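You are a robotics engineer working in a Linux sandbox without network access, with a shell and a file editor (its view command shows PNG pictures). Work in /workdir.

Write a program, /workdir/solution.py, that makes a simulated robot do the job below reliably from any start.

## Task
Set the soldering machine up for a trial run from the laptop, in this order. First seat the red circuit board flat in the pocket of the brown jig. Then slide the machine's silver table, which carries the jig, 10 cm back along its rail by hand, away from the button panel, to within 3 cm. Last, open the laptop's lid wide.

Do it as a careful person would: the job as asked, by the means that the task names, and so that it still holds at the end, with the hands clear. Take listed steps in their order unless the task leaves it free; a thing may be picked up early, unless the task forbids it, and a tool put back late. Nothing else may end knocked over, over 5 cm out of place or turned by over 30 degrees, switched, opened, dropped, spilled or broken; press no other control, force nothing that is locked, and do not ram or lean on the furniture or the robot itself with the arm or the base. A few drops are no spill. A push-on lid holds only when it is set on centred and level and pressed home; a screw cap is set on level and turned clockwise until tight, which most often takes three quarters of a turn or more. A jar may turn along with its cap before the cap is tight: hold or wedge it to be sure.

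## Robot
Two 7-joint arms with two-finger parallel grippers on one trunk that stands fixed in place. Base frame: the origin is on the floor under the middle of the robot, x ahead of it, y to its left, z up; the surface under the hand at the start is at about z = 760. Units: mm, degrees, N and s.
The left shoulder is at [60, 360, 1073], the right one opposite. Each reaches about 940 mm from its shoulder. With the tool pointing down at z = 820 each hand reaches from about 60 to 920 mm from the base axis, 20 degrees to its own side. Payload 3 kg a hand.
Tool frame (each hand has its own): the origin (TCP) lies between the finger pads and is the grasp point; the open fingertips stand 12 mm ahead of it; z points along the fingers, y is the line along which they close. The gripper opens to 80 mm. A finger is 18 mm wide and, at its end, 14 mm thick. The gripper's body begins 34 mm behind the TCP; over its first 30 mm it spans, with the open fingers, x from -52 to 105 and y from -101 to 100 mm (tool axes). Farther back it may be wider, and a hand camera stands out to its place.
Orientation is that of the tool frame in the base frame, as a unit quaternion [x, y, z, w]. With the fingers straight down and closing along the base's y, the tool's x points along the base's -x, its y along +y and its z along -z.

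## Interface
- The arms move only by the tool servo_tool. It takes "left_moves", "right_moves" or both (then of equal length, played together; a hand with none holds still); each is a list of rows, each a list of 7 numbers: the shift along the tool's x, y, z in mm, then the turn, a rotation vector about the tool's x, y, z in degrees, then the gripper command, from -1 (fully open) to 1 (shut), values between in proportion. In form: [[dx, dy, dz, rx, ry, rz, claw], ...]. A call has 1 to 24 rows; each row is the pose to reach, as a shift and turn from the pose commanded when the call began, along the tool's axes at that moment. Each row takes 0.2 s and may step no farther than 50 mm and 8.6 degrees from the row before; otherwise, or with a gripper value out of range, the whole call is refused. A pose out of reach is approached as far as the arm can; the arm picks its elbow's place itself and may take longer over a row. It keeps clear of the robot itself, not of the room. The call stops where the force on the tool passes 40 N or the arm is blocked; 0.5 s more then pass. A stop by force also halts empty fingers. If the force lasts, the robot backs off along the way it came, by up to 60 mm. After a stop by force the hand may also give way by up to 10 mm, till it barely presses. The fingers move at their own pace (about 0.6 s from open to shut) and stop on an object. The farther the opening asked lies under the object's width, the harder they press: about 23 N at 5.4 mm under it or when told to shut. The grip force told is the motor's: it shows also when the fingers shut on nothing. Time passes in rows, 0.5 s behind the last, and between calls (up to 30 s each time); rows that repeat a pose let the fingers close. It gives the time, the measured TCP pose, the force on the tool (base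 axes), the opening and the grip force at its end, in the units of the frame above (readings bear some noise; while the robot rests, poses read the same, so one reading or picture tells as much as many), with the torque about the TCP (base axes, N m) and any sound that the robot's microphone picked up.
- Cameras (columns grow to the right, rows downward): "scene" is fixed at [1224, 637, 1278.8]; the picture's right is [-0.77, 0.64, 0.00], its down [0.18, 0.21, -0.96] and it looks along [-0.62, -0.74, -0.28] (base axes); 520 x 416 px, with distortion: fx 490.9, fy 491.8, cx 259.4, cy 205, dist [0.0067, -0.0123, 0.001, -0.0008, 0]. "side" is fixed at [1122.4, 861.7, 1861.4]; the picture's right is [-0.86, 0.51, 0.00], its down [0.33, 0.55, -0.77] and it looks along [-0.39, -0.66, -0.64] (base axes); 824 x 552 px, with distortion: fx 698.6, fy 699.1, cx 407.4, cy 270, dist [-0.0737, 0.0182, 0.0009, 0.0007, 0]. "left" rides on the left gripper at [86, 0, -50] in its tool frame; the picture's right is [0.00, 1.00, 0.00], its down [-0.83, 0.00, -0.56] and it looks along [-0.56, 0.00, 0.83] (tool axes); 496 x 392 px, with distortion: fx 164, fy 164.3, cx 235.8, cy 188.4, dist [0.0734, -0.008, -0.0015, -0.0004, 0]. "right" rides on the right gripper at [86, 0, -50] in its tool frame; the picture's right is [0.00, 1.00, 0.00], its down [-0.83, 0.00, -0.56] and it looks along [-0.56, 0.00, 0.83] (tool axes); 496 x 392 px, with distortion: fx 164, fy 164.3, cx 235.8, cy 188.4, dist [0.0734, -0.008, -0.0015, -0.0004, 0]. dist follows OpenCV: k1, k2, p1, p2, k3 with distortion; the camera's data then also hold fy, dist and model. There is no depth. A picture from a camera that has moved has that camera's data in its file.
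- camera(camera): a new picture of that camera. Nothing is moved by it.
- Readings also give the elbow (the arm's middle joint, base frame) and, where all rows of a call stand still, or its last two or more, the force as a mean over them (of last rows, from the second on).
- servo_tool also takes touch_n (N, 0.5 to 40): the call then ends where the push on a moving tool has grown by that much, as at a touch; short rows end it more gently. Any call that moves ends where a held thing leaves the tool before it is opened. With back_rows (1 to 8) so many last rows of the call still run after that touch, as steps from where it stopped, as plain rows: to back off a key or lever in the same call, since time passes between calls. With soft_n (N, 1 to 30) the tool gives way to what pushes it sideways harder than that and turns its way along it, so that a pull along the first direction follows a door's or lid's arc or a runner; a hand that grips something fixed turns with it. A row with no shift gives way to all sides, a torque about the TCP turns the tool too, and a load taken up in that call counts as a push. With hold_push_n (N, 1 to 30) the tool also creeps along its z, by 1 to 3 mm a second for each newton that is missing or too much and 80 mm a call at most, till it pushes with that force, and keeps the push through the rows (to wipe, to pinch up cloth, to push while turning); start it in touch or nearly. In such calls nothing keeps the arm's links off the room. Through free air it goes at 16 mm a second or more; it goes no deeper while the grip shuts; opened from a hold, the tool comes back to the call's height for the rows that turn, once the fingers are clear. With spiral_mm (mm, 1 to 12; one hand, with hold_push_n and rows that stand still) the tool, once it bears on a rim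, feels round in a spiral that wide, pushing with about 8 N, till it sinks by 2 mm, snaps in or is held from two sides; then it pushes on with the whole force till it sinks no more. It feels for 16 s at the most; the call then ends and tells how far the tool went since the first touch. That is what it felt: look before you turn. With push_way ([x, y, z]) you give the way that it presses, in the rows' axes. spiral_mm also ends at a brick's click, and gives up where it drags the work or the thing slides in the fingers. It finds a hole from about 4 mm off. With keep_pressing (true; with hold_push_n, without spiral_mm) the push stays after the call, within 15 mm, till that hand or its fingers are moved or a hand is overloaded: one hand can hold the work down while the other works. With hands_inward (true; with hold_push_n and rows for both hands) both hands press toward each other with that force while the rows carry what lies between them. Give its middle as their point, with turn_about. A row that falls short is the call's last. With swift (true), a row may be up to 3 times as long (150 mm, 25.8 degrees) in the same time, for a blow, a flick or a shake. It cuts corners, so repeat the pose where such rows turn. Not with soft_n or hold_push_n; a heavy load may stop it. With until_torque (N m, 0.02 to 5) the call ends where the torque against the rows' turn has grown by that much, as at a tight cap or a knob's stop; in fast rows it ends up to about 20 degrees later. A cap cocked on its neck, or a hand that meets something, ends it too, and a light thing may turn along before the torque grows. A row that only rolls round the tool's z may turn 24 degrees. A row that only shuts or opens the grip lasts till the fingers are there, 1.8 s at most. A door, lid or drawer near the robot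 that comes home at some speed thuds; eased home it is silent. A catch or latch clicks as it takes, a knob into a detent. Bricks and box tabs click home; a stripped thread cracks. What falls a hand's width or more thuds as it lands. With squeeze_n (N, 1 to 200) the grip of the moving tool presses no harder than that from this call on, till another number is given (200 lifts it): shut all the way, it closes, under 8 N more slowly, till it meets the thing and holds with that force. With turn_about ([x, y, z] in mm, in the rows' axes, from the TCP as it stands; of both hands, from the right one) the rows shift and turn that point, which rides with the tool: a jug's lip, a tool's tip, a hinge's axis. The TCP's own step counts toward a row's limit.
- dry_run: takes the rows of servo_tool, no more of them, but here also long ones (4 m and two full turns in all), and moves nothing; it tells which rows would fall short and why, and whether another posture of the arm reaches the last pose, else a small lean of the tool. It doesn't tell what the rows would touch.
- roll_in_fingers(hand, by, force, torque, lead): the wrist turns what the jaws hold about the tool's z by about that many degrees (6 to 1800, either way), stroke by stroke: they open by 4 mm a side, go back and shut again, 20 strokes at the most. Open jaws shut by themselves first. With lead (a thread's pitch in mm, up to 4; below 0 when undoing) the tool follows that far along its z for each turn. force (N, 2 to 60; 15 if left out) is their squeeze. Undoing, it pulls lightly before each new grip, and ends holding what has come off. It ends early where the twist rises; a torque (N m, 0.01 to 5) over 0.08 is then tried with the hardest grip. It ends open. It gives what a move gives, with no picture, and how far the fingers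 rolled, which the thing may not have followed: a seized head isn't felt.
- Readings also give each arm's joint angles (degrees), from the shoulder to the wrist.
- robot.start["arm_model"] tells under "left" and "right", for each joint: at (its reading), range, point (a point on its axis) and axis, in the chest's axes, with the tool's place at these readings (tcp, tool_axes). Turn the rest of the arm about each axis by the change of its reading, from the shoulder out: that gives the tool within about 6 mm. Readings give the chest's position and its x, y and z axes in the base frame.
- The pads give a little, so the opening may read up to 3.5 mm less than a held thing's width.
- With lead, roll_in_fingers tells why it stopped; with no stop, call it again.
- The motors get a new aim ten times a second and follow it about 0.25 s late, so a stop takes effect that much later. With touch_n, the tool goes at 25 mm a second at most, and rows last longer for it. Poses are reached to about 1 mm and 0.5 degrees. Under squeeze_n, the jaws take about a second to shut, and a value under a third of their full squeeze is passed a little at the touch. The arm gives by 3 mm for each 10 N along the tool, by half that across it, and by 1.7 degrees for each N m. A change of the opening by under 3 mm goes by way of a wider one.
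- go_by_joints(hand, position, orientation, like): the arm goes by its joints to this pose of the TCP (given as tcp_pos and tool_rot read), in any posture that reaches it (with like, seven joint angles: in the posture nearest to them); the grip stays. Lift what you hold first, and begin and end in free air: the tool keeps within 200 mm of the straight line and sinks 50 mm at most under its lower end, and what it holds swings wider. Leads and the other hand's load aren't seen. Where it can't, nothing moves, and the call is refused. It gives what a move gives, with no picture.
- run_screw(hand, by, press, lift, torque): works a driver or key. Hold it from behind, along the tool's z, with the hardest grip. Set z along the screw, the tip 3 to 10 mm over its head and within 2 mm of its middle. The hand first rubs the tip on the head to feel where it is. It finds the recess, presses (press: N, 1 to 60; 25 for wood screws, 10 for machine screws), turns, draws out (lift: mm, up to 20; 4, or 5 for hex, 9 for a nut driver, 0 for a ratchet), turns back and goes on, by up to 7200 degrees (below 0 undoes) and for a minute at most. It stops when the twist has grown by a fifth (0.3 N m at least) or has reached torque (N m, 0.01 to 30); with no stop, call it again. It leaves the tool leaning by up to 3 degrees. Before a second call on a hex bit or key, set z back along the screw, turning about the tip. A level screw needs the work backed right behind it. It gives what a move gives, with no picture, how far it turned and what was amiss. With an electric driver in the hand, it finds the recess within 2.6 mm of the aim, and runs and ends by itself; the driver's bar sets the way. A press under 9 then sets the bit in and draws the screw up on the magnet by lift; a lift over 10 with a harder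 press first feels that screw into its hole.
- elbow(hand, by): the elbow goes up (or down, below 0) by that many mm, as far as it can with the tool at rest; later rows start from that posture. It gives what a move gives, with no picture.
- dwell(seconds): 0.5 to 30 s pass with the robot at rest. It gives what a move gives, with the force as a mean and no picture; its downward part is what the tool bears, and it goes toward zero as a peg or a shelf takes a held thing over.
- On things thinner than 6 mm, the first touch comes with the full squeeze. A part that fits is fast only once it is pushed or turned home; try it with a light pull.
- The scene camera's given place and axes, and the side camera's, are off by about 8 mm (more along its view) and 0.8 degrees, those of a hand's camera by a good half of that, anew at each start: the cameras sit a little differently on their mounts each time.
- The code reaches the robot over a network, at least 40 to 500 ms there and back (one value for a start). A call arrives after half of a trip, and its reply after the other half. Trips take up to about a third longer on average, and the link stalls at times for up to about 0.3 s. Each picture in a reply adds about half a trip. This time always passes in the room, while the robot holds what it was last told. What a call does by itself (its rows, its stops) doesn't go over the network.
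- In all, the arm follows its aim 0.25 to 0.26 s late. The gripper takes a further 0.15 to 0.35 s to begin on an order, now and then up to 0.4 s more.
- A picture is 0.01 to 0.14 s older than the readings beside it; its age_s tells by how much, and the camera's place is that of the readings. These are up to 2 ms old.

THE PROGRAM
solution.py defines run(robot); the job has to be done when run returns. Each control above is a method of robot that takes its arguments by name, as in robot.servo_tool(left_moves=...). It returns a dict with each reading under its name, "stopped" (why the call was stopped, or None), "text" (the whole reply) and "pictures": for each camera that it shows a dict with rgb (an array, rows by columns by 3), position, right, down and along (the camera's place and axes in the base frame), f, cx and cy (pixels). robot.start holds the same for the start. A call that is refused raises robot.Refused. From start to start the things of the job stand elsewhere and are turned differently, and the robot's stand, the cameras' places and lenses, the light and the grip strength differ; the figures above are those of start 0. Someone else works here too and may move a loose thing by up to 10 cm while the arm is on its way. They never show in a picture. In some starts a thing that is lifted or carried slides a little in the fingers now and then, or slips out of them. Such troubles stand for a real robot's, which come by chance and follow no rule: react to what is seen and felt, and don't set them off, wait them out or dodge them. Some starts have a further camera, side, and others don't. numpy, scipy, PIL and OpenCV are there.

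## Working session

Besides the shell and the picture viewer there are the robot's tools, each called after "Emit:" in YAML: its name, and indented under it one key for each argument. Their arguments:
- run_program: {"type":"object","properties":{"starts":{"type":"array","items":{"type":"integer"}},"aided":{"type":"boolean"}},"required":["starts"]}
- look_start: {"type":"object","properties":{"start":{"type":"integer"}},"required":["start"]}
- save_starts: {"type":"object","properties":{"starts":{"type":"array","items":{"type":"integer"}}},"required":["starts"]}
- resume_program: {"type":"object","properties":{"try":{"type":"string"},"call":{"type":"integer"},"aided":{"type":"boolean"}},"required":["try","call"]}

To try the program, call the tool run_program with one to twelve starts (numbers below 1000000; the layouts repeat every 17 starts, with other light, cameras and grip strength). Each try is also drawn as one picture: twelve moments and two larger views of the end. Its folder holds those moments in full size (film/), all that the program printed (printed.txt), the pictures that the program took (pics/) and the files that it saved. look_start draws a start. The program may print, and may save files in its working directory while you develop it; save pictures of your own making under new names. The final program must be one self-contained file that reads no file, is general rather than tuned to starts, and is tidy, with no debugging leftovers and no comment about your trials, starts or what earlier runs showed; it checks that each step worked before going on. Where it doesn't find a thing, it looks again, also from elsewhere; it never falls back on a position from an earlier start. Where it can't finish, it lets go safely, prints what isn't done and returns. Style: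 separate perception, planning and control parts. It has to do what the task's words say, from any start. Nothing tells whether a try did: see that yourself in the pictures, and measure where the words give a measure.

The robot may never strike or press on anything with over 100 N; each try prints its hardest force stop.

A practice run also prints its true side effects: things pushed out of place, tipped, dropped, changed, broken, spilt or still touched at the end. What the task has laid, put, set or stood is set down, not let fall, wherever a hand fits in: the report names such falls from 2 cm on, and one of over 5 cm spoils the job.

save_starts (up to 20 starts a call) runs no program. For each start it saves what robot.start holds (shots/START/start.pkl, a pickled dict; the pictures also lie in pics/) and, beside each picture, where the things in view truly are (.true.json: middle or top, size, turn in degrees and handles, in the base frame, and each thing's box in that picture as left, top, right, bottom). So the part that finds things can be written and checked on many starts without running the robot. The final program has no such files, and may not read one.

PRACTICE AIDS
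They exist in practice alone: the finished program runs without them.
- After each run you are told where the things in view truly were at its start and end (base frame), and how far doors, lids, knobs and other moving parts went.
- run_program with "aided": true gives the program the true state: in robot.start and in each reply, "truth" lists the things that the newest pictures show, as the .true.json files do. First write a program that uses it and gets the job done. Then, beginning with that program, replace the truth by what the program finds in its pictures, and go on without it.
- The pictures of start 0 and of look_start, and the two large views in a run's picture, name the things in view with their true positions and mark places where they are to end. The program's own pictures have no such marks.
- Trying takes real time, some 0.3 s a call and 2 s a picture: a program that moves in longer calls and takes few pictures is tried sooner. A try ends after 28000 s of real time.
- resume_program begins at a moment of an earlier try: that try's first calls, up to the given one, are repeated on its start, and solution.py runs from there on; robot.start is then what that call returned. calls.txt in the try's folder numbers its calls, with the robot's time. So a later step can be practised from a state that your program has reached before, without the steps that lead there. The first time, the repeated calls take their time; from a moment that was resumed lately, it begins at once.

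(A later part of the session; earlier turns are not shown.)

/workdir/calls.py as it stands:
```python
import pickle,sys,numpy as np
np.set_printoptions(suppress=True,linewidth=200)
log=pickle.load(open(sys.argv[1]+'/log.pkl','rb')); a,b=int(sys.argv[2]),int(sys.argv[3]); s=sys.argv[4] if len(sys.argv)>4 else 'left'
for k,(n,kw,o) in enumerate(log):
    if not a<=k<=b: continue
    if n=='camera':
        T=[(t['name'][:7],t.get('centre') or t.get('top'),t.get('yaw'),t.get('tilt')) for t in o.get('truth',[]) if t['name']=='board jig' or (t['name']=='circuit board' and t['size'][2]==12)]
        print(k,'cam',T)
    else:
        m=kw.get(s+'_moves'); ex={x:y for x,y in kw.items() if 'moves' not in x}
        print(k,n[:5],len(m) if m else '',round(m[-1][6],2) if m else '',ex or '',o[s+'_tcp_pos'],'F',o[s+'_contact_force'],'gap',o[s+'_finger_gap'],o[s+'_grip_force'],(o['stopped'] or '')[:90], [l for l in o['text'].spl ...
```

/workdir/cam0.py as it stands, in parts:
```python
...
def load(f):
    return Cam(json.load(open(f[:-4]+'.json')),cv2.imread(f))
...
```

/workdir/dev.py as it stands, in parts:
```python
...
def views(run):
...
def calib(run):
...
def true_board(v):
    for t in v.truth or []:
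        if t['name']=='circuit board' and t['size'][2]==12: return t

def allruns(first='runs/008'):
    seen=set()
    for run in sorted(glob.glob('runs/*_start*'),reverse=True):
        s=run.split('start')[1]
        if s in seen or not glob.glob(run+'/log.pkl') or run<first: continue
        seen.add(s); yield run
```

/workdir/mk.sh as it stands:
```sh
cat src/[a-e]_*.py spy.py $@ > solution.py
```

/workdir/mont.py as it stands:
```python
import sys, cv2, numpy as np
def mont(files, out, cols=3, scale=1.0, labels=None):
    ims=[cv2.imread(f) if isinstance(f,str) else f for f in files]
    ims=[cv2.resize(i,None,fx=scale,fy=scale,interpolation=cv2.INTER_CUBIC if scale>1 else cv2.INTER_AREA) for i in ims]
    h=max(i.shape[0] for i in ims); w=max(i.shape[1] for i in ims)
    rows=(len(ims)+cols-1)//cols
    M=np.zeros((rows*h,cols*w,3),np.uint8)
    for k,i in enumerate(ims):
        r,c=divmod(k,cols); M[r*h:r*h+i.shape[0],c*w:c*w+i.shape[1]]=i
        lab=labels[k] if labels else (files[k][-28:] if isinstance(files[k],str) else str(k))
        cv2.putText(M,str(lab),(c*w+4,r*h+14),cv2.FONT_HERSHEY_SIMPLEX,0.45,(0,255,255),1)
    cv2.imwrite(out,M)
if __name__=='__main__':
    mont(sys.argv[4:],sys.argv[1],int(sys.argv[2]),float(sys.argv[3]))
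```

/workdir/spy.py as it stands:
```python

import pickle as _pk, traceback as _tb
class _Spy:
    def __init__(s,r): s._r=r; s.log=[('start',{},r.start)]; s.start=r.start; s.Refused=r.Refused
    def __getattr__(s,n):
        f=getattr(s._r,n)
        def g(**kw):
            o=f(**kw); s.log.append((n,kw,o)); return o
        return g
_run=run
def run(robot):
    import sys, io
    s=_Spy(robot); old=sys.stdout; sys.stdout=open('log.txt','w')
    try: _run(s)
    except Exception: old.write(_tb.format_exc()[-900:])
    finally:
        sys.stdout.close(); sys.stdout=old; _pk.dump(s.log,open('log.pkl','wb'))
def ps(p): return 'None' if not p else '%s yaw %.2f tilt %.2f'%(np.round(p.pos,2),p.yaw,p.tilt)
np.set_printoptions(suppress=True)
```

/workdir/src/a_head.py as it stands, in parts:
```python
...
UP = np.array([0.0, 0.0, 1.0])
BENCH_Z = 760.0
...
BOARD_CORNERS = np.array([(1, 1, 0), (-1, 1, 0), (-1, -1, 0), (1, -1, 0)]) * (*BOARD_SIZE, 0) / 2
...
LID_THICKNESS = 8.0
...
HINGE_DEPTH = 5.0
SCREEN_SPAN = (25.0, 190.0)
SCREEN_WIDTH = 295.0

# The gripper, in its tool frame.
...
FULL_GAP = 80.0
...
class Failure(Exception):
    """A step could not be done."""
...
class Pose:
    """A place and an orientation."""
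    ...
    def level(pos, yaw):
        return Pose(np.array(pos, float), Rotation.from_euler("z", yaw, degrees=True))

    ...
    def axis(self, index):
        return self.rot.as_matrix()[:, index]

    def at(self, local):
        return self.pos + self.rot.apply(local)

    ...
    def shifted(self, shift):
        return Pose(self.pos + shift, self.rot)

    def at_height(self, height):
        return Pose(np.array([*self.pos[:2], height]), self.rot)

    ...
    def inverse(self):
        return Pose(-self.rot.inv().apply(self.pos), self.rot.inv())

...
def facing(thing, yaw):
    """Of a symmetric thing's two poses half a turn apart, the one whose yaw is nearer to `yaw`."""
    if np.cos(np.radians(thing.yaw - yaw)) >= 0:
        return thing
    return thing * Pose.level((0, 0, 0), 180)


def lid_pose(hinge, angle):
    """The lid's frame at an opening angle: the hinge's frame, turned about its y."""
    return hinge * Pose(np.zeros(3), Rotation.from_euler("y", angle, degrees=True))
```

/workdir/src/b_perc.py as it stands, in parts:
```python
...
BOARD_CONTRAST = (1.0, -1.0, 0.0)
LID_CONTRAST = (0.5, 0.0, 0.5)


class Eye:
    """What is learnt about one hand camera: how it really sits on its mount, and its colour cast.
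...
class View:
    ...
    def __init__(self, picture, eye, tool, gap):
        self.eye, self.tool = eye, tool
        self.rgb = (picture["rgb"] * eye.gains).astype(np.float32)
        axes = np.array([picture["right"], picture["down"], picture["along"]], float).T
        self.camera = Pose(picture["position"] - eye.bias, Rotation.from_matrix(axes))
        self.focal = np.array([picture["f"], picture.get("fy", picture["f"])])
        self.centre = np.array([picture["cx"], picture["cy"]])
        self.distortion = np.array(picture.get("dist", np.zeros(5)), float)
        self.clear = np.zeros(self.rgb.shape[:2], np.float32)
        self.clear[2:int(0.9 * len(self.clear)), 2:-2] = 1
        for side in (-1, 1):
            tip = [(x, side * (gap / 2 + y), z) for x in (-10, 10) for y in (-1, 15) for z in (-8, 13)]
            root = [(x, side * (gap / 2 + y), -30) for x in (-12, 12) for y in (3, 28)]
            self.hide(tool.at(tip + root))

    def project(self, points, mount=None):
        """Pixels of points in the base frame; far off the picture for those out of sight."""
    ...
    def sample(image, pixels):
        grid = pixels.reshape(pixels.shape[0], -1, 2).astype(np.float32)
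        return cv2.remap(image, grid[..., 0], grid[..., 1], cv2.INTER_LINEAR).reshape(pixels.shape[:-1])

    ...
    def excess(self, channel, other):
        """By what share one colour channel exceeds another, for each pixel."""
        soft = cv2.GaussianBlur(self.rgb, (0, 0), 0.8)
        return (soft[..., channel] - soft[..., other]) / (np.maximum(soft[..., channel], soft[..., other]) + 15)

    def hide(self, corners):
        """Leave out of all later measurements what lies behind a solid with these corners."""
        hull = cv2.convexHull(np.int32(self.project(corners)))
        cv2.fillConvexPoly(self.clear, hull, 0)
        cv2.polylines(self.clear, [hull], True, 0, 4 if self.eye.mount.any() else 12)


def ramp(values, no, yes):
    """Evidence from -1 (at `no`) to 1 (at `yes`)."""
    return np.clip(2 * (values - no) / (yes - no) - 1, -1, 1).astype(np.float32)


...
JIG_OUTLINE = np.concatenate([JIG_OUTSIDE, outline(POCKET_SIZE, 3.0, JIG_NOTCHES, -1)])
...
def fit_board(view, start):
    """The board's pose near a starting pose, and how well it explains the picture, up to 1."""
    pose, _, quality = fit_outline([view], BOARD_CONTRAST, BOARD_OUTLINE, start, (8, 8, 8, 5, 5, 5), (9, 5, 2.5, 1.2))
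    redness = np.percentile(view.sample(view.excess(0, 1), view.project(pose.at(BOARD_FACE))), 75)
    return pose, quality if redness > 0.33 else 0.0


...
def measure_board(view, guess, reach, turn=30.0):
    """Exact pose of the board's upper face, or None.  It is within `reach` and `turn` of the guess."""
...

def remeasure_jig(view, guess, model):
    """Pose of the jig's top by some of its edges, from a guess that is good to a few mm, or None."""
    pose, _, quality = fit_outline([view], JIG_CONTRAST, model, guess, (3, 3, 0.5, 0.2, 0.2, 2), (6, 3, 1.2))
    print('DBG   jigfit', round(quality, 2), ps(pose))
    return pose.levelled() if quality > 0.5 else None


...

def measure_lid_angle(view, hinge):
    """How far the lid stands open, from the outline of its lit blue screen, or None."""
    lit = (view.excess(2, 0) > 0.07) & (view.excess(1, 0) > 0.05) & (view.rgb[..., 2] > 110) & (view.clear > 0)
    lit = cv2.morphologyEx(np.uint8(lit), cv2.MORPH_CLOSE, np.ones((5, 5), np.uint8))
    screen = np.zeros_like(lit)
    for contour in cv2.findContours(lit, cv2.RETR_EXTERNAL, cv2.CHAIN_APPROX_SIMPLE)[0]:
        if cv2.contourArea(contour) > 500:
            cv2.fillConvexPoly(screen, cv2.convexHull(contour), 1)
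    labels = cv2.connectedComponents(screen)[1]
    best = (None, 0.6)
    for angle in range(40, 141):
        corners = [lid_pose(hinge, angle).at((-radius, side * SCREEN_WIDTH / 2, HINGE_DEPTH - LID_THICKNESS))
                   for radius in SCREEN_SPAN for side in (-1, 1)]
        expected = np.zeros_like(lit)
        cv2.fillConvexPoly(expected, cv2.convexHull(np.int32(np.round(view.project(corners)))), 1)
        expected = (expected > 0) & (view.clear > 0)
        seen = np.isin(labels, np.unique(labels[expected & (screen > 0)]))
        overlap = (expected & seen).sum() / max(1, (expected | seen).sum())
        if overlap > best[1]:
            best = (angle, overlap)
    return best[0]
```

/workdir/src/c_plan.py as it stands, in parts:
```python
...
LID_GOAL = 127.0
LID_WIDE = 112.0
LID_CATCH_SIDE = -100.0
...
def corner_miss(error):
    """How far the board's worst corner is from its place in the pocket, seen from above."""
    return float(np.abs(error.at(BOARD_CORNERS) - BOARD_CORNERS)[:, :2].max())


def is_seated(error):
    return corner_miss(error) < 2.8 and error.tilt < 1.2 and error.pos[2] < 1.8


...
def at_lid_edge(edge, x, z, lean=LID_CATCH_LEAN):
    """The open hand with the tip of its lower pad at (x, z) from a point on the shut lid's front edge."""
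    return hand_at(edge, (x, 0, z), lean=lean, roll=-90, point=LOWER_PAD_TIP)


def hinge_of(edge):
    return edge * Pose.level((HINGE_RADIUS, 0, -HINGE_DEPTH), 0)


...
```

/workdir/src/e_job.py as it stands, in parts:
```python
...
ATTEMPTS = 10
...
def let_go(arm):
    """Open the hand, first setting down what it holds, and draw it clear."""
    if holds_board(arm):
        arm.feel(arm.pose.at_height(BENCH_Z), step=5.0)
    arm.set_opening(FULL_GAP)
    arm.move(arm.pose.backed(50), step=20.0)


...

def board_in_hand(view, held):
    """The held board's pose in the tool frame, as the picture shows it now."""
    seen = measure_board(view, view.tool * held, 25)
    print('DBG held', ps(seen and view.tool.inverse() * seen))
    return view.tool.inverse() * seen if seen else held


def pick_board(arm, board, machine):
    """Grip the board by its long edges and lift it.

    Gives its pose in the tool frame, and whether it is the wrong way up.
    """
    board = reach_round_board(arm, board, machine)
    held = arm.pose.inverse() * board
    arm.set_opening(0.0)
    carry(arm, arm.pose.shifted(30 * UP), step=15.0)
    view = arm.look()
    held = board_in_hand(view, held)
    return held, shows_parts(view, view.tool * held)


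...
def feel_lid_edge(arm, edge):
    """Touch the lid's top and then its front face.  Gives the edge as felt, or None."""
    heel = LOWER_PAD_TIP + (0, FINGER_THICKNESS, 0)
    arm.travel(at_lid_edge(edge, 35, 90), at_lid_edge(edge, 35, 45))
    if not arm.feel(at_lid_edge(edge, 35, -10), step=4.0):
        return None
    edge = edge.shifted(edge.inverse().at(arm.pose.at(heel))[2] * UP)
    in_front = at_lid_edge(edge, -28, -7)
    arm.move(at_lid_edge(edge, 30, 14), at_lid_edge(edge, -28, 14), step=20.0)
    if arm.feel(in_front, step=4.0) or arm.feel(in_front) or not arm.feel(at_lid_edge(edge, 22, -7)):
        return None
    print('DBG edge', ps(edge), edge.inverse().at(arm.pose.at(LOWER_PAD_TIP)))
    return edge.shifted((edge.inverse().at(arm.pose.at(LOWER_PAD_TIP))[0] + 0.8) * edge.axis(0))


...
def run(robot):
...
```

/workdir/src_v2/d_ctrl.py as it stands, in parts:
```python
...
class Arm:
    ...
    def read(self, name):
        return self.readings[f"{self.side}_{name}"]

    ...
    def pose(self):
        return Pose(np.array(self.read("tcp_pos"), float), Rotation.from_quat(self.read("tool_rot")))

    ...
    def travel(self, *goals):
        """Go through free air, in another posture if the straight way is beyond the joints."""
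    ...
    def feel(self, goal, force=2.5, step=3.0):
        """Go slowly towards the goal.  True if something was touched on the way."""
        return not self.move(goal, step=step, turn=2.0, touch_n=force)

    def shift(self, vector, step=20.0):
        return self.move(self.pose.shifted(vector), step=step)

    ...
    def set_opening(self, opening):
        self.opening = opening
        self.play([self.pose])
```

View /workdir/runs/012_start101/film.png

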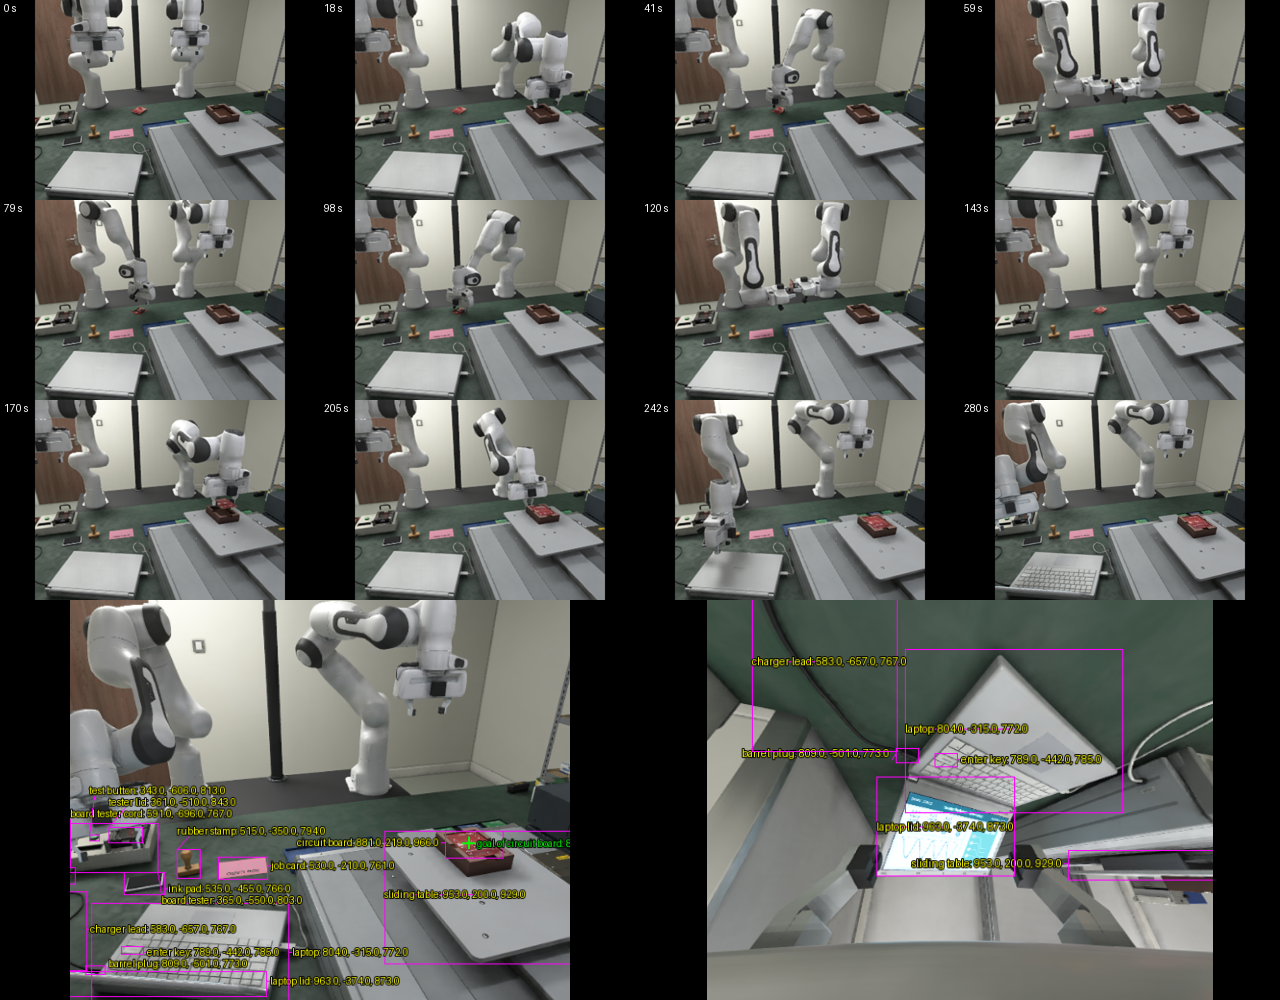

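```bash
cd /workdir; python3 - <<'E'
import pickle
for r in ('012_start101','012_start100'):
    log=pickle.load(open(f'runs/{r}/log.pkl','rb'))
    for k,(n,kw,o) in enumerate(log):
        if o.get('stopped') and ('right' in o['stopped'] or 'left the' in o['stopped'] or '40 N' in o['stopped']) and k<150: print(r,k,o['stopped'][:420],log[k-1][2].get('right_tcp_pos'),o['right_tcp_pos'],o['right_contact_force'])
E
grep -v "DBG   " runs/012_start100/log.txt | cut -c1-170
```

```text
012_start101 37 stopped in row 6 (right hand): the force on the tool passed its limit at 40 N (the readings are from after the stop); the commanded pose is now the measured one [272.7, -49.9, 791.3] [273.5, -50.7, 772.6] [0.1, 0.0, -0.4]
012_start101 65 stopped in row 6 (right hand): the force on the tool changed by as much as was asked; the commanded pose now lies on the row's line, as far along as the tool got [310.1, -88.2, 790.5] [311.2, -87.1, 774.0] [0.3, -0.7, 0.2]
012_start101 130 stopped in row 13 (right hand): the force on the tool changed by as much as was asked; the commanded pose now lies on the row's line, as far along as the tool got [745.8, -403.1, 863.3] [744.8, -401.5, 821.8] [0.6, -0.2, 0.3]
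012_start101 134 stopped in row 10 (right hand): the force on the tool changed by as much as was asked; the commanded pose now lies on the row's line, as far along as the tool got [685.4, -380.4, 810.8] [707.6, -389.7, 811.2] [-0.7, 0.0, 0.3]
012_start100 37 stopped in row 6 (right hand): the force on the tool passed its limit at 40 N (the readings are from after the stop); the commanded pose is now the measured one [212.7, 26.3, 790.8] [213.7, 26.4, 772.7] [-0.2, 0.6, -0.8]
012_start100 69 stopped in row 5 (right hand): the force on the tool changed by as much as was asked; the commanded pose now lies on the row's line, as far along as the tool got [224.6, -36.0, 790.6] [223.4, -37.4, 776.3] [0.5, -1.3, -0.8]
012_start100 90 stopped in row 8 (left hand): the held thing left the tool; the commanded pose is now the measured one None [541.3, -479.4, 1181.2] [1.4, 0.6, -1.0]
012_start100 108 stopped in row 9 (left hand): the held thing left the tool; the commanded pose is now the measured one None [541.1, -480.0, 1182.1] [1.9, 0.0, -0.4]
DBG jig [779.9  270.13 971.55] yaw 0.13 tilt 0.00 [ -0.24   0.36  -0.23  -0.84  -4.98 -18.28]
DBG spot [239.1   24.61 778.59] yaw -0.88 tilt 1.03
DBG close 110.0 [238.68  25.31 774.24] yaw -0.94 tilt 0.04
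DBG close 22.0 [239.16  25.03 772.24] yaw -0.89 tilt 0.23
DBG down [0. 0. 0.] [239.17  25.04 771.83] yaw -0.91 tilt 0.33 8.1 [-0.02, 0.04, 0.0] [0.1, -0.4, -0.6] [239.8  24.2 775.8]
DBG held [ 0.37 -0.26  3.97] yaw -179.93 tilt 0.37
DBG held None
DBG hand 1.1174662517497547 70.9 71.1 None
DBG ---- flipped
DBG spot [239.62  24.61 773.2 ] yaw -0.69 tilt 3.22
DBG close 110.0 [239.16  25.4  766.74] yaw -0.84 tilt 2.38
DBG close 22.0 [251.92 -35.85 764.28] yaw -0.42 tilt 1.04
DBG close 22.0 [251.56 -36.78 764.73] yaw -0.81 tilt 1.94
DBG down [0. 0. 0.] [252.03 -36.4  763.89] yaw -0.45 tilt 1.50 2.2 [0.16, 0.04, 0.02] [0.1, 2.3, 3.4] [251.9 -36.1 773.7]
DBG held [0.04 0.34 9.21] yaw 179.56 tilt 1.95
DBG held None
DBG hand 0.8458779306935792 70.8 70.9 None
DBG spot None
DBG spot [251.65 -36.94 777.82] yaw -0.74 tilt 0.97
DBG close 110.0 [250.77 -37.91 774.19] yaw -0.54 tilt 0.46
DBG close 22.0 [251.33 -38.17 772.33] yaw -0.62 tilt 0.40
DBG down [0. 0. 0.] [251.27 -38.03 771.97] yaw -0.65 tilt 0.36 5.8 [0.0, -0.04, 0.0] [-0.3, 0.2, 0.9] [251.  -38.1 778.2]
DBG held [-0.54  0.24  6.51] yaw -179.74 tilt 0.50
DBG lost 0.1 [375.7  75.7 846.7]
DBG spot [256.8  -30.54 774.97] yaw -0.48 tilt 1.24
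DBG close 110.0 [254.7  -31.98 774.11] yaw -0.75 tilt 0.50
DBG close 22.0 [255.19 -32.17 772.23] yaw -0.85 tilt 0.39
DBG down [0. 0. 0.] [255.29 -32.22 771.99] yaw -0.80 tilt 0.37 7.0 [-0.03, 0.03, 0.01] [0.2, 0.8, -0.2] [254.9 -32.3 777. ]
DBG held [-0.69 -0.23  5.13] yaw 179.94 tilt 0.34
DBG lost 0.1 [397.1  94.  849.1]
DBG spot [312.38  17.64 776.57] yaw -1.28 tilt 0.98
DBG close 110.0 [310.58  16.25 774.1 ] yaw -1.31 tilt 0.49
DBG close 22.0 [311.11  15.85 772.42] yaw -1.15 tilt 0.47
DBG down [0. 0. 0.] [311.02  15.79 772.02] yaw -1.11 tilt 0.55 6.4 [-0.03, -0.03, 0.0] [-0.5, 0.8, 0.1] [310.8  15.1 777.6]
DBG held [-0.47 -0.07  6.01] yaw 180.00 tilt 0.30
DBG held [-1.17 -0.32  9.89] yaw 179.87 tilt 0.93
DBG held [-0.68  0.12  9.08] yaw 179.97 tilt 1.39
DBG lower 10.0 [ 1.21  1.47 13.37] yaw -0.22 tilt 0.64 1.64 False
DBG held [-0.62 -0.03  9.24] yaw -179.99 tilt 1.31
DBG lower 10.0 [-1.27 -0.11 13.22] yaw 0.42 tilt 0.15 1.53 False
DBG held [-0.68  0.06  9.01] yaw 179.93 tilt 1.33
DBG lower 10.0 [-0.    0.86 13.15] yaw -0.07 tilt 0.14 0.92 False
DBG held [-0.53  0.02  9.13] yaw 179.96 tilt 1.06
DBG lower 2.0 [-0.05 -0.57  4.43] yaw -0.10 tilt 0.35 0.65 False
DBG held [-0.52  0.06  9.17] yaw 179.95 tilt 1.09
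DBG lower 2.0 [-0.07 -0.53  4.49] yaw -0.09 tilt 0.31 0.6 False
DBG held [-0.5  -0.21  8.99] yaw -180.00 tilt 0.91
DBG lower 2.0 [-0.23  0.06  5.16] yaw 0.54 tilt 0.43 0.57 False
DBG held [-0.44 -0.24  9.46] yaw 179.89 tilt 1.01
DBG lower 2.0 [-0.25  0.1   4.69] yaw 0.08 tilt 0.31 0.3 False
DBG seat [-0.02  0.03  2.2 ] yaw -0.92 tilt 2.23
DBG seat [-0.77  0.65  0.71] yaw 0.04 tilt 0.36
DBG way 100.55282844167778
DBG seat [-1.53  0.53  1.36] yaw 0.12 tilt 0.91
DBG lid [ 811.65 -264.53  787.78] yaw -20.00 tilt 0.00
DBG edge [ 677.83 -322.24  796.2 ] yaw -20.00 tilt 0.00 [-1.65739011  0.12285916 -6.94676232]
DBG arc 1.7761997461354375 None [-4.7, 68.2, -3.6, 43.7, -51.7, 13.3, -29.3]
DBG angle 53 [ 902.46 -297.59  791.2 ] yaw -20.00 tilt 0.00
DBG arc 1.633927568892836 None [-8.8, 67.9, 5.9, 43.5, -65.3, 15.8, -24.2]
DBG angle 130 [ 902.46 -297.59  791.2 ] yaw -20.00 tilt 0.00
Done: the board is seated, the table is slid back and the laptop is open.
```

```bash
cd /workdir; python3 calls.py runs/012_start101 88 110 | cut -c1-200; grep -B3 "DBG seat" runs/012_start101/log.txt | cut -c1-150; ls runs/012_start101/pics | grep png | tr '\n' ' '
```

```text
88 servo 7 1.0 {'touch_n': 4.0} [775.3, 220.5, 991.9] F [0.6, 0.3, 0.4] gap 71.0 28.8  
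89 cam [('circuit', [777.0, 220.0, 980.0], -90.0, 0), ('board j', [780.0, 220.0, 956.0], -90.0, 0), ('circuit', [535.0, 143.0, 769.0], -91.0, 0)]
90 servo 3 1.0 {'touch_n': 4.0} [779.7, 220.5, 992.5] F [0.0, 0.0, -0.9] gap 71.0 29.1  
91 cam [('circuit', [781.0, 221.0, 981.0], -89.0, 0), ('board j', [780.0, 220.0, 956.0], -90.0, 0), ('circuit', [535.0, 143.0, 769.0], -91.0, 0)]
92 servo 3 1.0 {'touch_n': 4.0} [779.5, 220.2, 986.4] F [0.0, 1.3, 0.0] gap 71.0 29.2  
93 cam [('circuit', [781.0, 220.0, 975.0], -90.0, 0), ('board j', [780.0, 220.0, 956.0], -90.0, 0), ('circuit', [535.0, 143.0, 769.0], -91.0, 0)]
94 servo 1 -0.89  [779.5, 220.2, 986.5] F [0.2, 0.3, 0.3] gap 76.0 0.0  
95 servo 3 -0.89  [779.5, 220.3, 1000.9] F [0.3, 0.1, -0.6] gap 76.0 0.0  
96 servo 1 -1.0  [779.5, 220.2, 1000.8] F [-1.0, -0.8, 0.0] gap 80.0 0.0  
97 servo 2 -1.0  [779.5, 220.3, 1007.2] F [-0.4, 0.4, 0.4] gap 80.0 0.1  
98 servo 2 -1.0  [789.6, 219.2, 1021.1] F [0.3, 0.3, 0.2] gap 80.0 0.0  
99 cam [('circuit', [781.0, 220.0, 968.0], -90.0, 2), ('board j', [780.0, 220.0, 956.0], -90.0, 0), ('circuit', [535.0, 143.0, 769.0], -91.0, 0)]
100 servo 1 0.38  [789.6, 219.1, 1021.2] F [0.9, 0.3, -0.2] gap 25.1 0.0  
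101 servo 2 0.38  [780.9, 219.4, 1004.5] F [0.2, -0.8, -0.8] gap 25.1 0.0  
102 servo 10 0.38 {'touch_n': 2.5} [780.7, 221.2, 984.0] F [-1.2, -0.5, 0.9] gap 25.1 0.1 stopped in row 10 (left hand): the force on the tool changed by as much as was asked; the  
103 servo 22 0.38 {'hold_push_n': 6.0, 'push_way': [0.0339881094601471, -0.0020334082781910466, 0.9994201687308994]} [782.3, 219.3, 982.8] F [2.1, 0.2, 5.2] gap 25.2 0.0  
104 servo 2 0.38  [780.9, 220.6, 996.9] F [0.3, 0.6, -0.6] gap 24.7 0.0  
105 servo 1 -1.0  [780.8, 220.6, 997.0] F [-0.5, -0.4, -0.1] gap 79.7 0.1  
106 servo 2 -1.0  [780.4, 219.6, 1006.0] F [0.0, 0.6, -0.3] gap 79.7 0.0  
107 servo 2 -1.0  [791.1, 220.4, 1020.9] F [-0.2, -0.5, 0.9] gap 79.7 0.2  
108 cam [('circuit', [781.0, 219.0, 966.0], -90.0, 0), ('board j', [781.0, 220.0, 956.0], -90.0, 0), ('circuit', [535.0, 143.0, 769.0], -91.0, 0)]
109 servo 4 1.0  [666.9, 220.0, 1016.1] F [-0.3, 0.1, 0.0] gap 0.0 22.8  
110 servo 16 1.0 {'touch_n': 2.5} [666.6, 219.0, 943.0] F [0.8, -0.1, -0.6] gap 0.0 22.9  
DBG lower 2.0 [0.09 0.07 8.56] yaw -0.27 tilt 0.26 0.28 False
DBG   jigfit 0.85 [780.65 220.07 971.51] yaw 0.12 tilt 0.02
DBG   fit 0.85
DBG seat [0.05 0.01 2.01] yaw -0.19 tilt 2.08
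DBG   jigfit 0.82 [781.31 219.78 971.45] yaw 0.10 tilt 0.03
DBG   fit 0.89
DBG seat [-0.49 -0.98  0.49] yaw -0.19 tilt 0.42
--
DBG way 100.34555969401049
DBG   jigfit 0.75 [881.51 219.85 971.12] yaw -0.00 tilt 0.07
DBG   fit 0.84
DBG seat [-1.62 -1.11  1.08] yaw -0.04 tilt 0.82
000_left.png 000_right.png 000_scene.png 000_side.png 003_left.png 006_left.png 008_left.png 011_left.png 013_left.png 016_left.png 020_left.png 024_left.png 026_left.png 031_left.png 035_left.png 038_left.png 056_left.png 060_left.png 062_left.png 068_left.png 072_left.png 075_left.png 092_left.png 094_left.png 098_left.png 100_left.png 105_left.png 108_left.png 111_left.png 113_left.png 115_left.png 117_left.png 124_left.png 134_left.png 147_left.png 151_left.png 157_right.png 159_right.png 179_right.png 
```

```bash
cd /workdir; cat > d12.py <<'E'
from dev import *
from multiprocessing import Pool
def one(run):
    try: V,j=calib(run)
    except Exception as e: return None
    out=[];J=[]
    for v in V[6:]:
        t=true_board(v)
        if v.side!='left' or not t: continue
        c=np.array(t['centre'],float); d=np.linalg.norm(v.tool.pos-c)
        tj=[x for x in v.truth if x['name']=='board jig']
        if d>30 or t['tilt']>3 or c[2]<970 or c[2]>986 or not tj: continue
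        g=facing(Pose.level(c+(0,0,6),t['yaw']+90),0)
        p,q=fit_board(v,g)
        v.hide(p.at([corner - depth * UP for corner in BOARD_CORNERS for depth in (0, 6)]))
        s=remeasure_jig(v,j,JIG_OUTLINE)
        if q>0.8: out.append(p.pos-g.pos)
        if s: J.append(s.pos-np.array(tj[0]['centre'])-(0,0,16))
    if not out: return None
    jy=round(j.pos[1]/50-0.4)*50+20
    return run[5:],len(out),np.mean(out,0),j.pos-(780,jy,972),len(J),np.mean(J,0) if J else np.zeros(3)*np.nan
with Pool(2) as P:
    R=[r for r in P.map(one,list(allruns())) if r]
for r in R: print(r[0],r[1],'board',r[2].round(1),'jigcal',r[3].round(1),r[4],'jigre',r[5].round(1),'rel cal',(r[2]-r[3]).round(1),'rel re',(r[2]-r[5]).round(1))
for name,x in (('board',[r[2] for r in R]),('cal',[r[2]-r[3] for r in R]),('re',[r[2]-r[5] for r in R])): print(name,np.nanmean(x,0).round(2),np.nanstd(x,0).round(2))
E
time OMP_NUM_THREADS=1 python3 d12.py
```

```text
012_start101 3 board [-0.3  0.2 -0.4] jigcal [ 0.4 -0.1 -0.5] 3 jigre [ 0.8  0.2 -0.4] rel cal [-0.8  0.3  0.1] rel re [-1.1 -0.  -0. ]
012_start100 5 board [-0.5 -0.2 -0.3] jigcal [-0.1  0.1 -0.4] 2 jigre [ 0.8 -0.2 -0.6] rel cal [-0.4 -0.3  0.2] rel re [-1.3  0.   0.3]
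011_start103 54 board [-0.  -0.1 -0.6] jigcal [ 0.5 -0.4 -0.8] 55 jigre [ 1.1 -0.3 -0.7] rel cal [-0.5  0.2  0.2] rel re [-1.2  0.2  0.1]
010_start9 8 board [-0.3 -0.1 -0.3] jigcal [0.3 0.2 0.1] 8 jigre [ 1.  -0.1  0.1] rel cal [-0.6 -0.2 -0.5] rel re [-1.3  0.  -0.5]
010_start8 2 board [-0.9 -0.  -1.3] jigcal [ 0.2 -0.2 -1. ] 2 jigre [ 0.3 -0.  -1.2] rel cal [-1.1  0.1 -0.3] rel re [-1.2  0.  -0.1]
010_start23 2 board [-0.3 -0.4 -0.1] jigcal [ 0.6 -0.5 -0. ] 2 jigre [ 0.6 -0.4  0.4] rel cal [-0.9  0.1 -0.1] rel re [-1.  -0.  -0.6]
010_start21 8 board [-0.3 -0.4 -1.1] jigcal [ 0.3 -0.5 -1. ] 8 jigre [ 0.5 -0.6 -0.8] rel cal [-0.6  0.1 -0.2] rel re [-0.7  0.2 -0.3]
010_start20 4 board [-0.8 -0.4 -0. ] jigcal [-0.  -0.5  0.1] 4 jigre [ 0.5 -0.5  0.5] rel cal [-0.8  0.1 -0.1] rel re [-1.3  0.1 -0.5]
010_start2 9 board [-0.1  0.6 -1.6] jigcal [ 0.3  0.5 -1.2] 9 jigre [ 0.4  0.4 -1. ] rel cal [-0.5  0.2 -0.4] rel re [-0.5  0.2 -0.5]
010_start16 3 board [-0.7  0.  -0.5] jigcal [-0.1  0.2 -0.2] 3 jigre [ 0.   0.2 -0. ] rel cal [-0.6 -0.1 -0.3] rel re [-0.7 -0.1 -0.5]
010_start15 6 board [-0.2 -0.2 -1.4] jigcal [ 0.5 -0.2 -1. ] 6 jigre [ 0.6 -0.3 -0.8] rel cal [-0.7  0.1 -0.5] rel re [-0.8  0.1 -0.7]
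010_start14 8 board [ 0.2 -0.5 -1.6] jigcal [ 0.9 -0.5 -1.1] 8 jigre [ 0.9 -0.7 -0.9] rel cal [-0.7  0.1 -0.5] rel re [-0.7  0.2 -0.7]
010_start13 4 board [-0.4 -0.2 -0.6] jigcal [ 0.3  0.  -0.3] 4 jigre [ 0.5 -0.   0.1] rel cal [-0.7 -0.2 -0.3] rel re [-0.9 -0.2 -0.7]
010_start11 4 board [-0.9 -0.1 -0.8] jigcal [-0.2 -0.1 -0.8] 4 jigre [-0.1 -0.2 -0.7] rel cal [-0.7 -0.   0.1] rel re [-0.8  0.1 -0.1]
009_start7 9 board [-0.4  0.5  0.3] jigcal [-0.   0.2  0.2] 6 jigre [0.5 0.3 0.4] rel cal [-0.4  0.2  0.1] rel re [-0.9  0.1 -0.2]
009_start6 2 board [ 0.  -0.5 -1. ] jigcal [ 0.3 -0.6 -0.5] 2 jigre [ 0.5 -0.5 -0.5] rel cal [-0.2  0.1 -0.5] rel re [-0.5  0.  -0.5]
009_start5 8 board [-0.4  0.3 -1.1] jigcal [ 0.1  0.2 -0.7] 8 jigre [ 0.5  0.3 -0.6] rel cal [-0.6  0.  -0.4] rel re [-0.9 -0.  -0.5]
009_start4 4 board [-0.3 -0.2 -0.9] jigcal [ 0.5 -0.4 -0.8] 4 jigre [ 0.8 -0.5 -0.5] rel cal [-0.8  0.2 -0.2] rel re [-1.1  0.3 -0.4]
009_start3 9 board [-0.7 -0.1 -1. ] jigcal [ 0.1 -0.4 -0.7] 6 jigre [ 0.3 -0.3 -0.4] rel cal [-0.9  0.3 -0.3] rel re [-1.   0.2 -0.6]
009_start1 9 board [0.1 0.1 0.1] jigcal [ 0.5 -0.1  0.5] 9 jigre [ 0.9 -0.   0.7] rel cal [-0.4  0.2 -0.4] rel re [-0.8  0.1 -0.6]
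009_start0 3 board [ 0.1  0.2 -0.9] jigcal [ 0.6 -0.2 -0.2] 3 jigre [ 0.8 -0.1 -0. ] rel cal [-0.5  0.5 -0.6] rel re [-0.8  0.3 -0.8]
008_start12 6 board [-0.9  0.1 -1.2] jigcal [-0.1  0.1 -0.4] 1 jigre [-0.4  0.4 -0.5] rel cal [-0.8  0.  -0.7] rel re [-0.6 -0.3 -0.7]
board [-0.37 -0.05 -0.75] [0.33 0.29 0.53]
cal [-0.64  0.09 -0.26] [0.2  0.18 0.26]
re [-0.91  0.07 -0.42] [0.23 0.15 0.29]
real	0m35.724s
user	1m0.847s
sys	0m4.416s
```

```bash
cd /workdir; python3 mont.py v/a.png 3 1.3 $(ls runs/012_start100/pics/*right.png | tail -2) $(ls runs/012_start101/pics/*right.png | tail -1)
```

```text
(no output)
```

View /workdir/v/a.png

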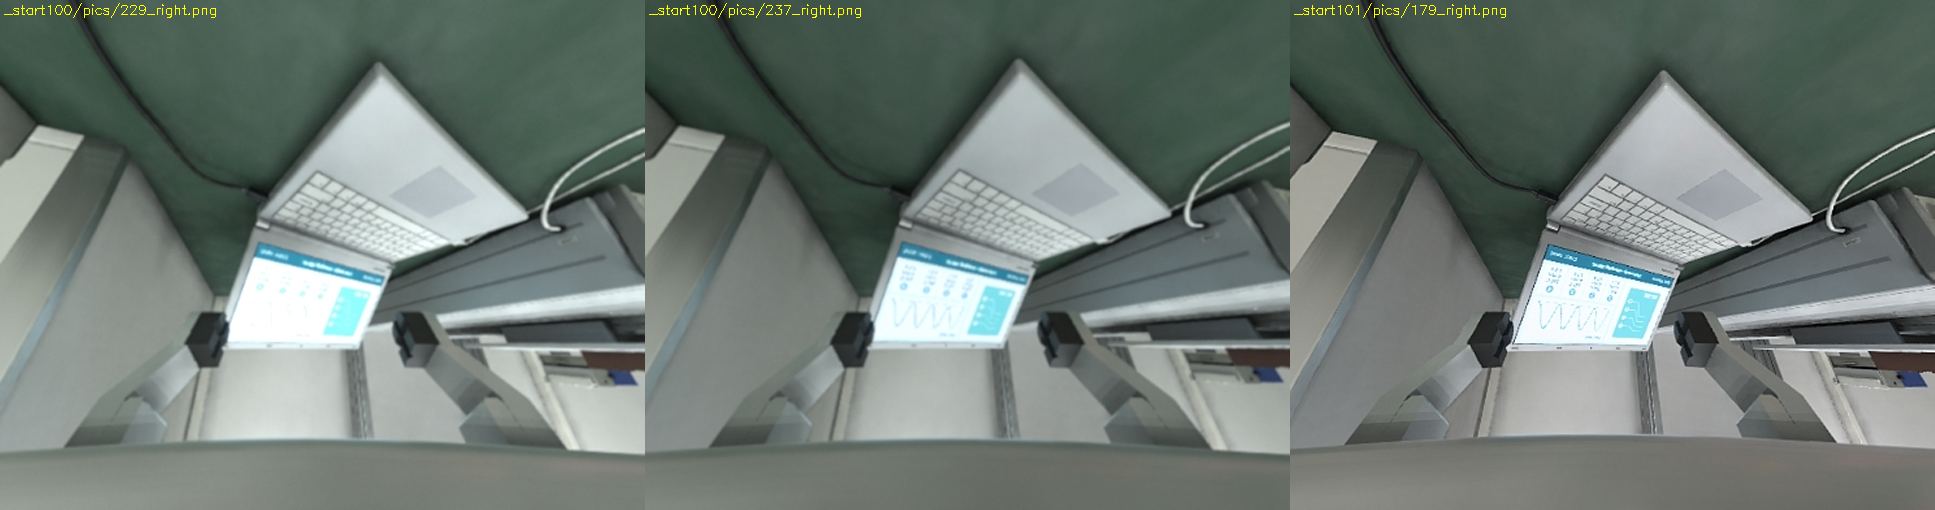

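```bash
cd /workdir; cat > ed.py <<'E'
def sub(f,old,new):
    s=open(f).read(); assert s.count(old)==1,(f,old,s.count(old)); open(f,'w').write(s.replace(old,new))
def between(f,a,b,new):
    s=open(f).read(); i=s.index(a); j=s.index(b,i) if b else len(s); open(f,'w').write(s[:i]+new+s[j:])
A,B,C,D,E=['src/'+n+'.py' for n in('a_head','b_perc','c_plan','d_ctrl','e_job')]
E
python3 - <<'E'
from ed import *
between(B,'def measure_lid_angle',None,'''def measure_lid_angle(view, hinge):
    """How far the lid stands open, or None: its lit screen is bright or blue, unlike what is around it."""
    blue = np.minimum(ramp(view.excess(2, 0), 0.07, 0.17), ramp(view.excess(1, 0), 0.05, 0.15))
    blue = np.minimum(blue, ramp(view.rgb[..., 2], 70, 110))
    brightest = np.percentile(view.rgb[..., 2], 99)
    lit = np.maximum(blue, ramp(view.rgb[..., 2], 0.8 * brightest, 0.97 * brightest))
    x, y = np.meshgrid(*[np.linspace(-0.62, 0.62, 50)] * 2)
    inside = np.maximum(np.abs(x), np.abs(y)) < 0.5
    points = np.stack([x * SCREEN_SIZE[0] - SCREEN_RADIUS, y * SCREEN_SIZE[1], 0 * x + HINGE_DEPTH - LID_THICKNESS], -1)
    best = (None, 0.35)
    for angle in range(40, 141):
        pixels = view.project(lid_pose(hinge, angle).at(points.reshape(-1, 3))).reshape(*x.shape, 2)
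        light = view.sample(lit * view.clear, pixels)
        score = (light[inside].mean() - light[~inside].mean()) / 2
        if score > best[1] and (view.sample(blue, pixels)[inside] > 0).mean() > 0.08:
            best = (angle, score)
    print('DBG   lid', best)
    return best[0]
''')
sub(A,'''SCREEN_SPAN = (25.0, 190.0)
SCREEN_WIDTH = 295.0
''','''SCREEN_SIZE = (171.0, 298.0)
SCREEN_RADIUS = 108.5
''')
E
cat > d13.py <<'E'
import dev,re
from dev import *
dev.VERB=True
for run in sorted(glob.glob('runs/0[01][89012]_start*')):
    if not glob.glob(run+'/log.txt'): continue
    t=open(run+'/log.txt').read(); m=re.findall(r'DBG angle (\S+) \[(.*?)\] yaw (\S+)',t); e=re.findall(r'DBG edge \[(.*?)\] yaw (\S+) tilt \S+ \[(.*?)\]',t)
    if not e: continue
    edge=Pose.level([float(x) for x in e[-1][0].split()],float(e[-1][1])); edge=edge.shifted((float(e[-1][2].split()[0])+.8)*edge.axis(0))
    hinge=hinge_of(edge)*Pose.level((0,-LID_CATCH_SIDE,0),0)
    V=[v for v in views(run) if v.side=='right']
    print(run,end=' ')
    for v in V[1:]: measure_lid_angle(v,hinge)
E
python3 d13.py | sed 's/np.float32//; s/DBG   lid//' | tr '\n' ' ' | sed 's/runs/\nruns/g' | cut -c1-150
```

```text
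runs/008_start12  (None, 0.35)  (134, (0.8853909)) 
runs/009_start0  (None, 0.35)  (132, (0.8693287)) 
runs/009_start1  (None, 0.35)  (126, (0.81385565)) 
runs/009_start3  (None, 0.35)  (134, (0.912754)) 
runs/009_start4  (None, 0.35)  (135, (0.84840107)) 
runs/009_start5  (None, 0.35)  (128, (0.85901636)) 
runs/009_start6  (None, 0.35)  (135, (0.9017444)) 
runs/009_start7  (None, 0.35)  (134, (0.8738571)) 
runs/010_start11  (None, 0.35)  (134, (0.84968376)) 
runs/010_start13  (None, 0.35)  (135, (0.8877399)) 
runs/010_start14  (None, 0.35)  (136, (0.9093561)) 
runs/010_start15  (None, 0.35)  (129, (0.83845437)) 
runs/010_start16  (None, 0.35)  (131, (0.84509957)) 
runs/010_start2  (None, 0.35)  (131, (0.88085425)) 
runs/010_start20  (None, 0.35)  (137, (0.8938166)) 
runs/010_start21  (None, 0.35)  (131, (0.87621284)) 
runs/010_start23  (None, 0.35)  (133, (0.88203895)) 
runs/010_start8  (None, 0.35)  (133, (0.84431905)) 
runs/010_start9  (None, 0.35)  (133, (0.8578867)) 
runs/012_start100  (None, 0.35)  (128, (0.84829557))  (130, (0.8544389)) 
runs/012_start101  (None, 0.35)  (130, (0.8071226)) 
```

```bash
cd /workdir; python3 - <<'E'
from ed import *
sub(C,'LID_WIDE = 112.0','LID_WIDE = 117.0')
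sub(C,'return corner_miss(error) < 2.8 and error.tilt < 1.2 and error.pos[2] < 1.8','return corner_miss(error) < 3.0 and error.tilt < 1.4 and error.pos[2] < 2.0')
sub(E,'arm.feel(arm.pose.at_height(BENCH_Z), step=5.0)','arm.feel(arm.pose.at_height(BENCH_Z), step=2.5)')
between(E,'def board_in_hand','def pick_board','')
sub(B,'def remeasure_jig(','''def board_in_hand(view, held):
    """The held board's pose in the tool frame, as the picture shows it now."""
    seen = measure_board(view, view.tool * held, 25)
    print('DBG held', ps(seen and view.tool.inverse() * seen))
    return (view.tool.inverse() * seen).shifted(SIDE_FACE_SHIFT) if seen else held


def remeasure_jig(''')
sub(B,'LID_CONTRAST = (0.5, 0.0, 0.5)\n','''LID_CONTRAST = (0.5, 0.0, 0.5)
# A held board shows its red side face to the camera, and so seems to lie a little nearer to it.
SIDE_FACE_SHIFT = np.array([-0.9, 0.0, 0.0])
''')
sub(E,'''    arm.travel(at_lid_edge(edge, 35, 90), at_lid_edge(edge, 35, 45))
    if not arm.feel(at_lid_edge(edge, 35, -10), step=4.0):
        return None
''','''    arm.travel(at_lid_edge(edge, 35, 90), at_lid_edge(edge, 35, 45))
    if not (arm.feel(at_lid_edge(edge, 35, 14), step=5.0) or arm.feel(at_lid_edge(edge, 35, -4), step=2.5)):
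        return None
''')
E
grep -h "DBG edge" runs/0[01][09]*/log.txt runs/012*/log.txt | awk '{print $5,$6}' | tr '\n' ' '
cat > stress3.py <<'E'

# ---- dev only: put the board at awkward places (released low), then let the program fetch it
import random as _rnd
_route=carry_route; _carry=carry; _n=[0]; ATTEMPTS=40; _N=5
def _tb_(arm):
    T=arm.robot.camera(camera=arm.side).get('truth',[])
    for t in T:
        if t['name']=='circuit board' and t['size'][2]==12: return (t['centre'],t['yaw'],t['tilt'])
def carry_route(tool,held,jig):
    if _n[0]>=_N: return _route(tool,held,jig)
    R=_rnd.Random(int(_ARM[0].eye.gains[0]*1e7)+_n[0]); _n[0]+=1; arm=_ARM[0]
    x,y,yaw=_SPOT(R,jig,_n[0])
    g=Pose.level((x,y,812),yaw)*held.inverse()
    if tool.pos[2]<900: _carry(arm,tool.at_height(860),g.at_height(860),g)
    else: _carry(arm,tool.at_height(1030),g.at_height(1030),g)
    arm.set_opening(FULL_GAP); arm.shift(30*UP)
    print('DBG DROP',round(x),round(y),round(yaw),_tb_(arm))
    raise BoardLost
_ARM=[]; _fj=find_jig
def find_jig(arm): _ARM.append(arm); return _fj(arm)
def _SPOT(R,jig,n): return R.uniform(400,590),jig.pos[1]+R.uniform(-300,20),R.uniform(-70,20)
def slide_table(arm,jig): raise Failure('stress end')
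E
sh mk.sh stress3.py
```

```text
-324.8 796.27] -430.08 796.1 -275.96 796.38] -274.71 796.09] -426.28 796.33] -370.37 796.15] -426.83 796.36] -382.49 796.14] -273.05 796.31] -424.31 796.26] -324.09 796.21] -377.51 796.18] -423.86 796.29] -276.33 796.22] -280.91 796.28] -381.19 796.4 -371.45 796.45] -270.81 796.23] -322.24 796.2 -378.53 796.35] 
```

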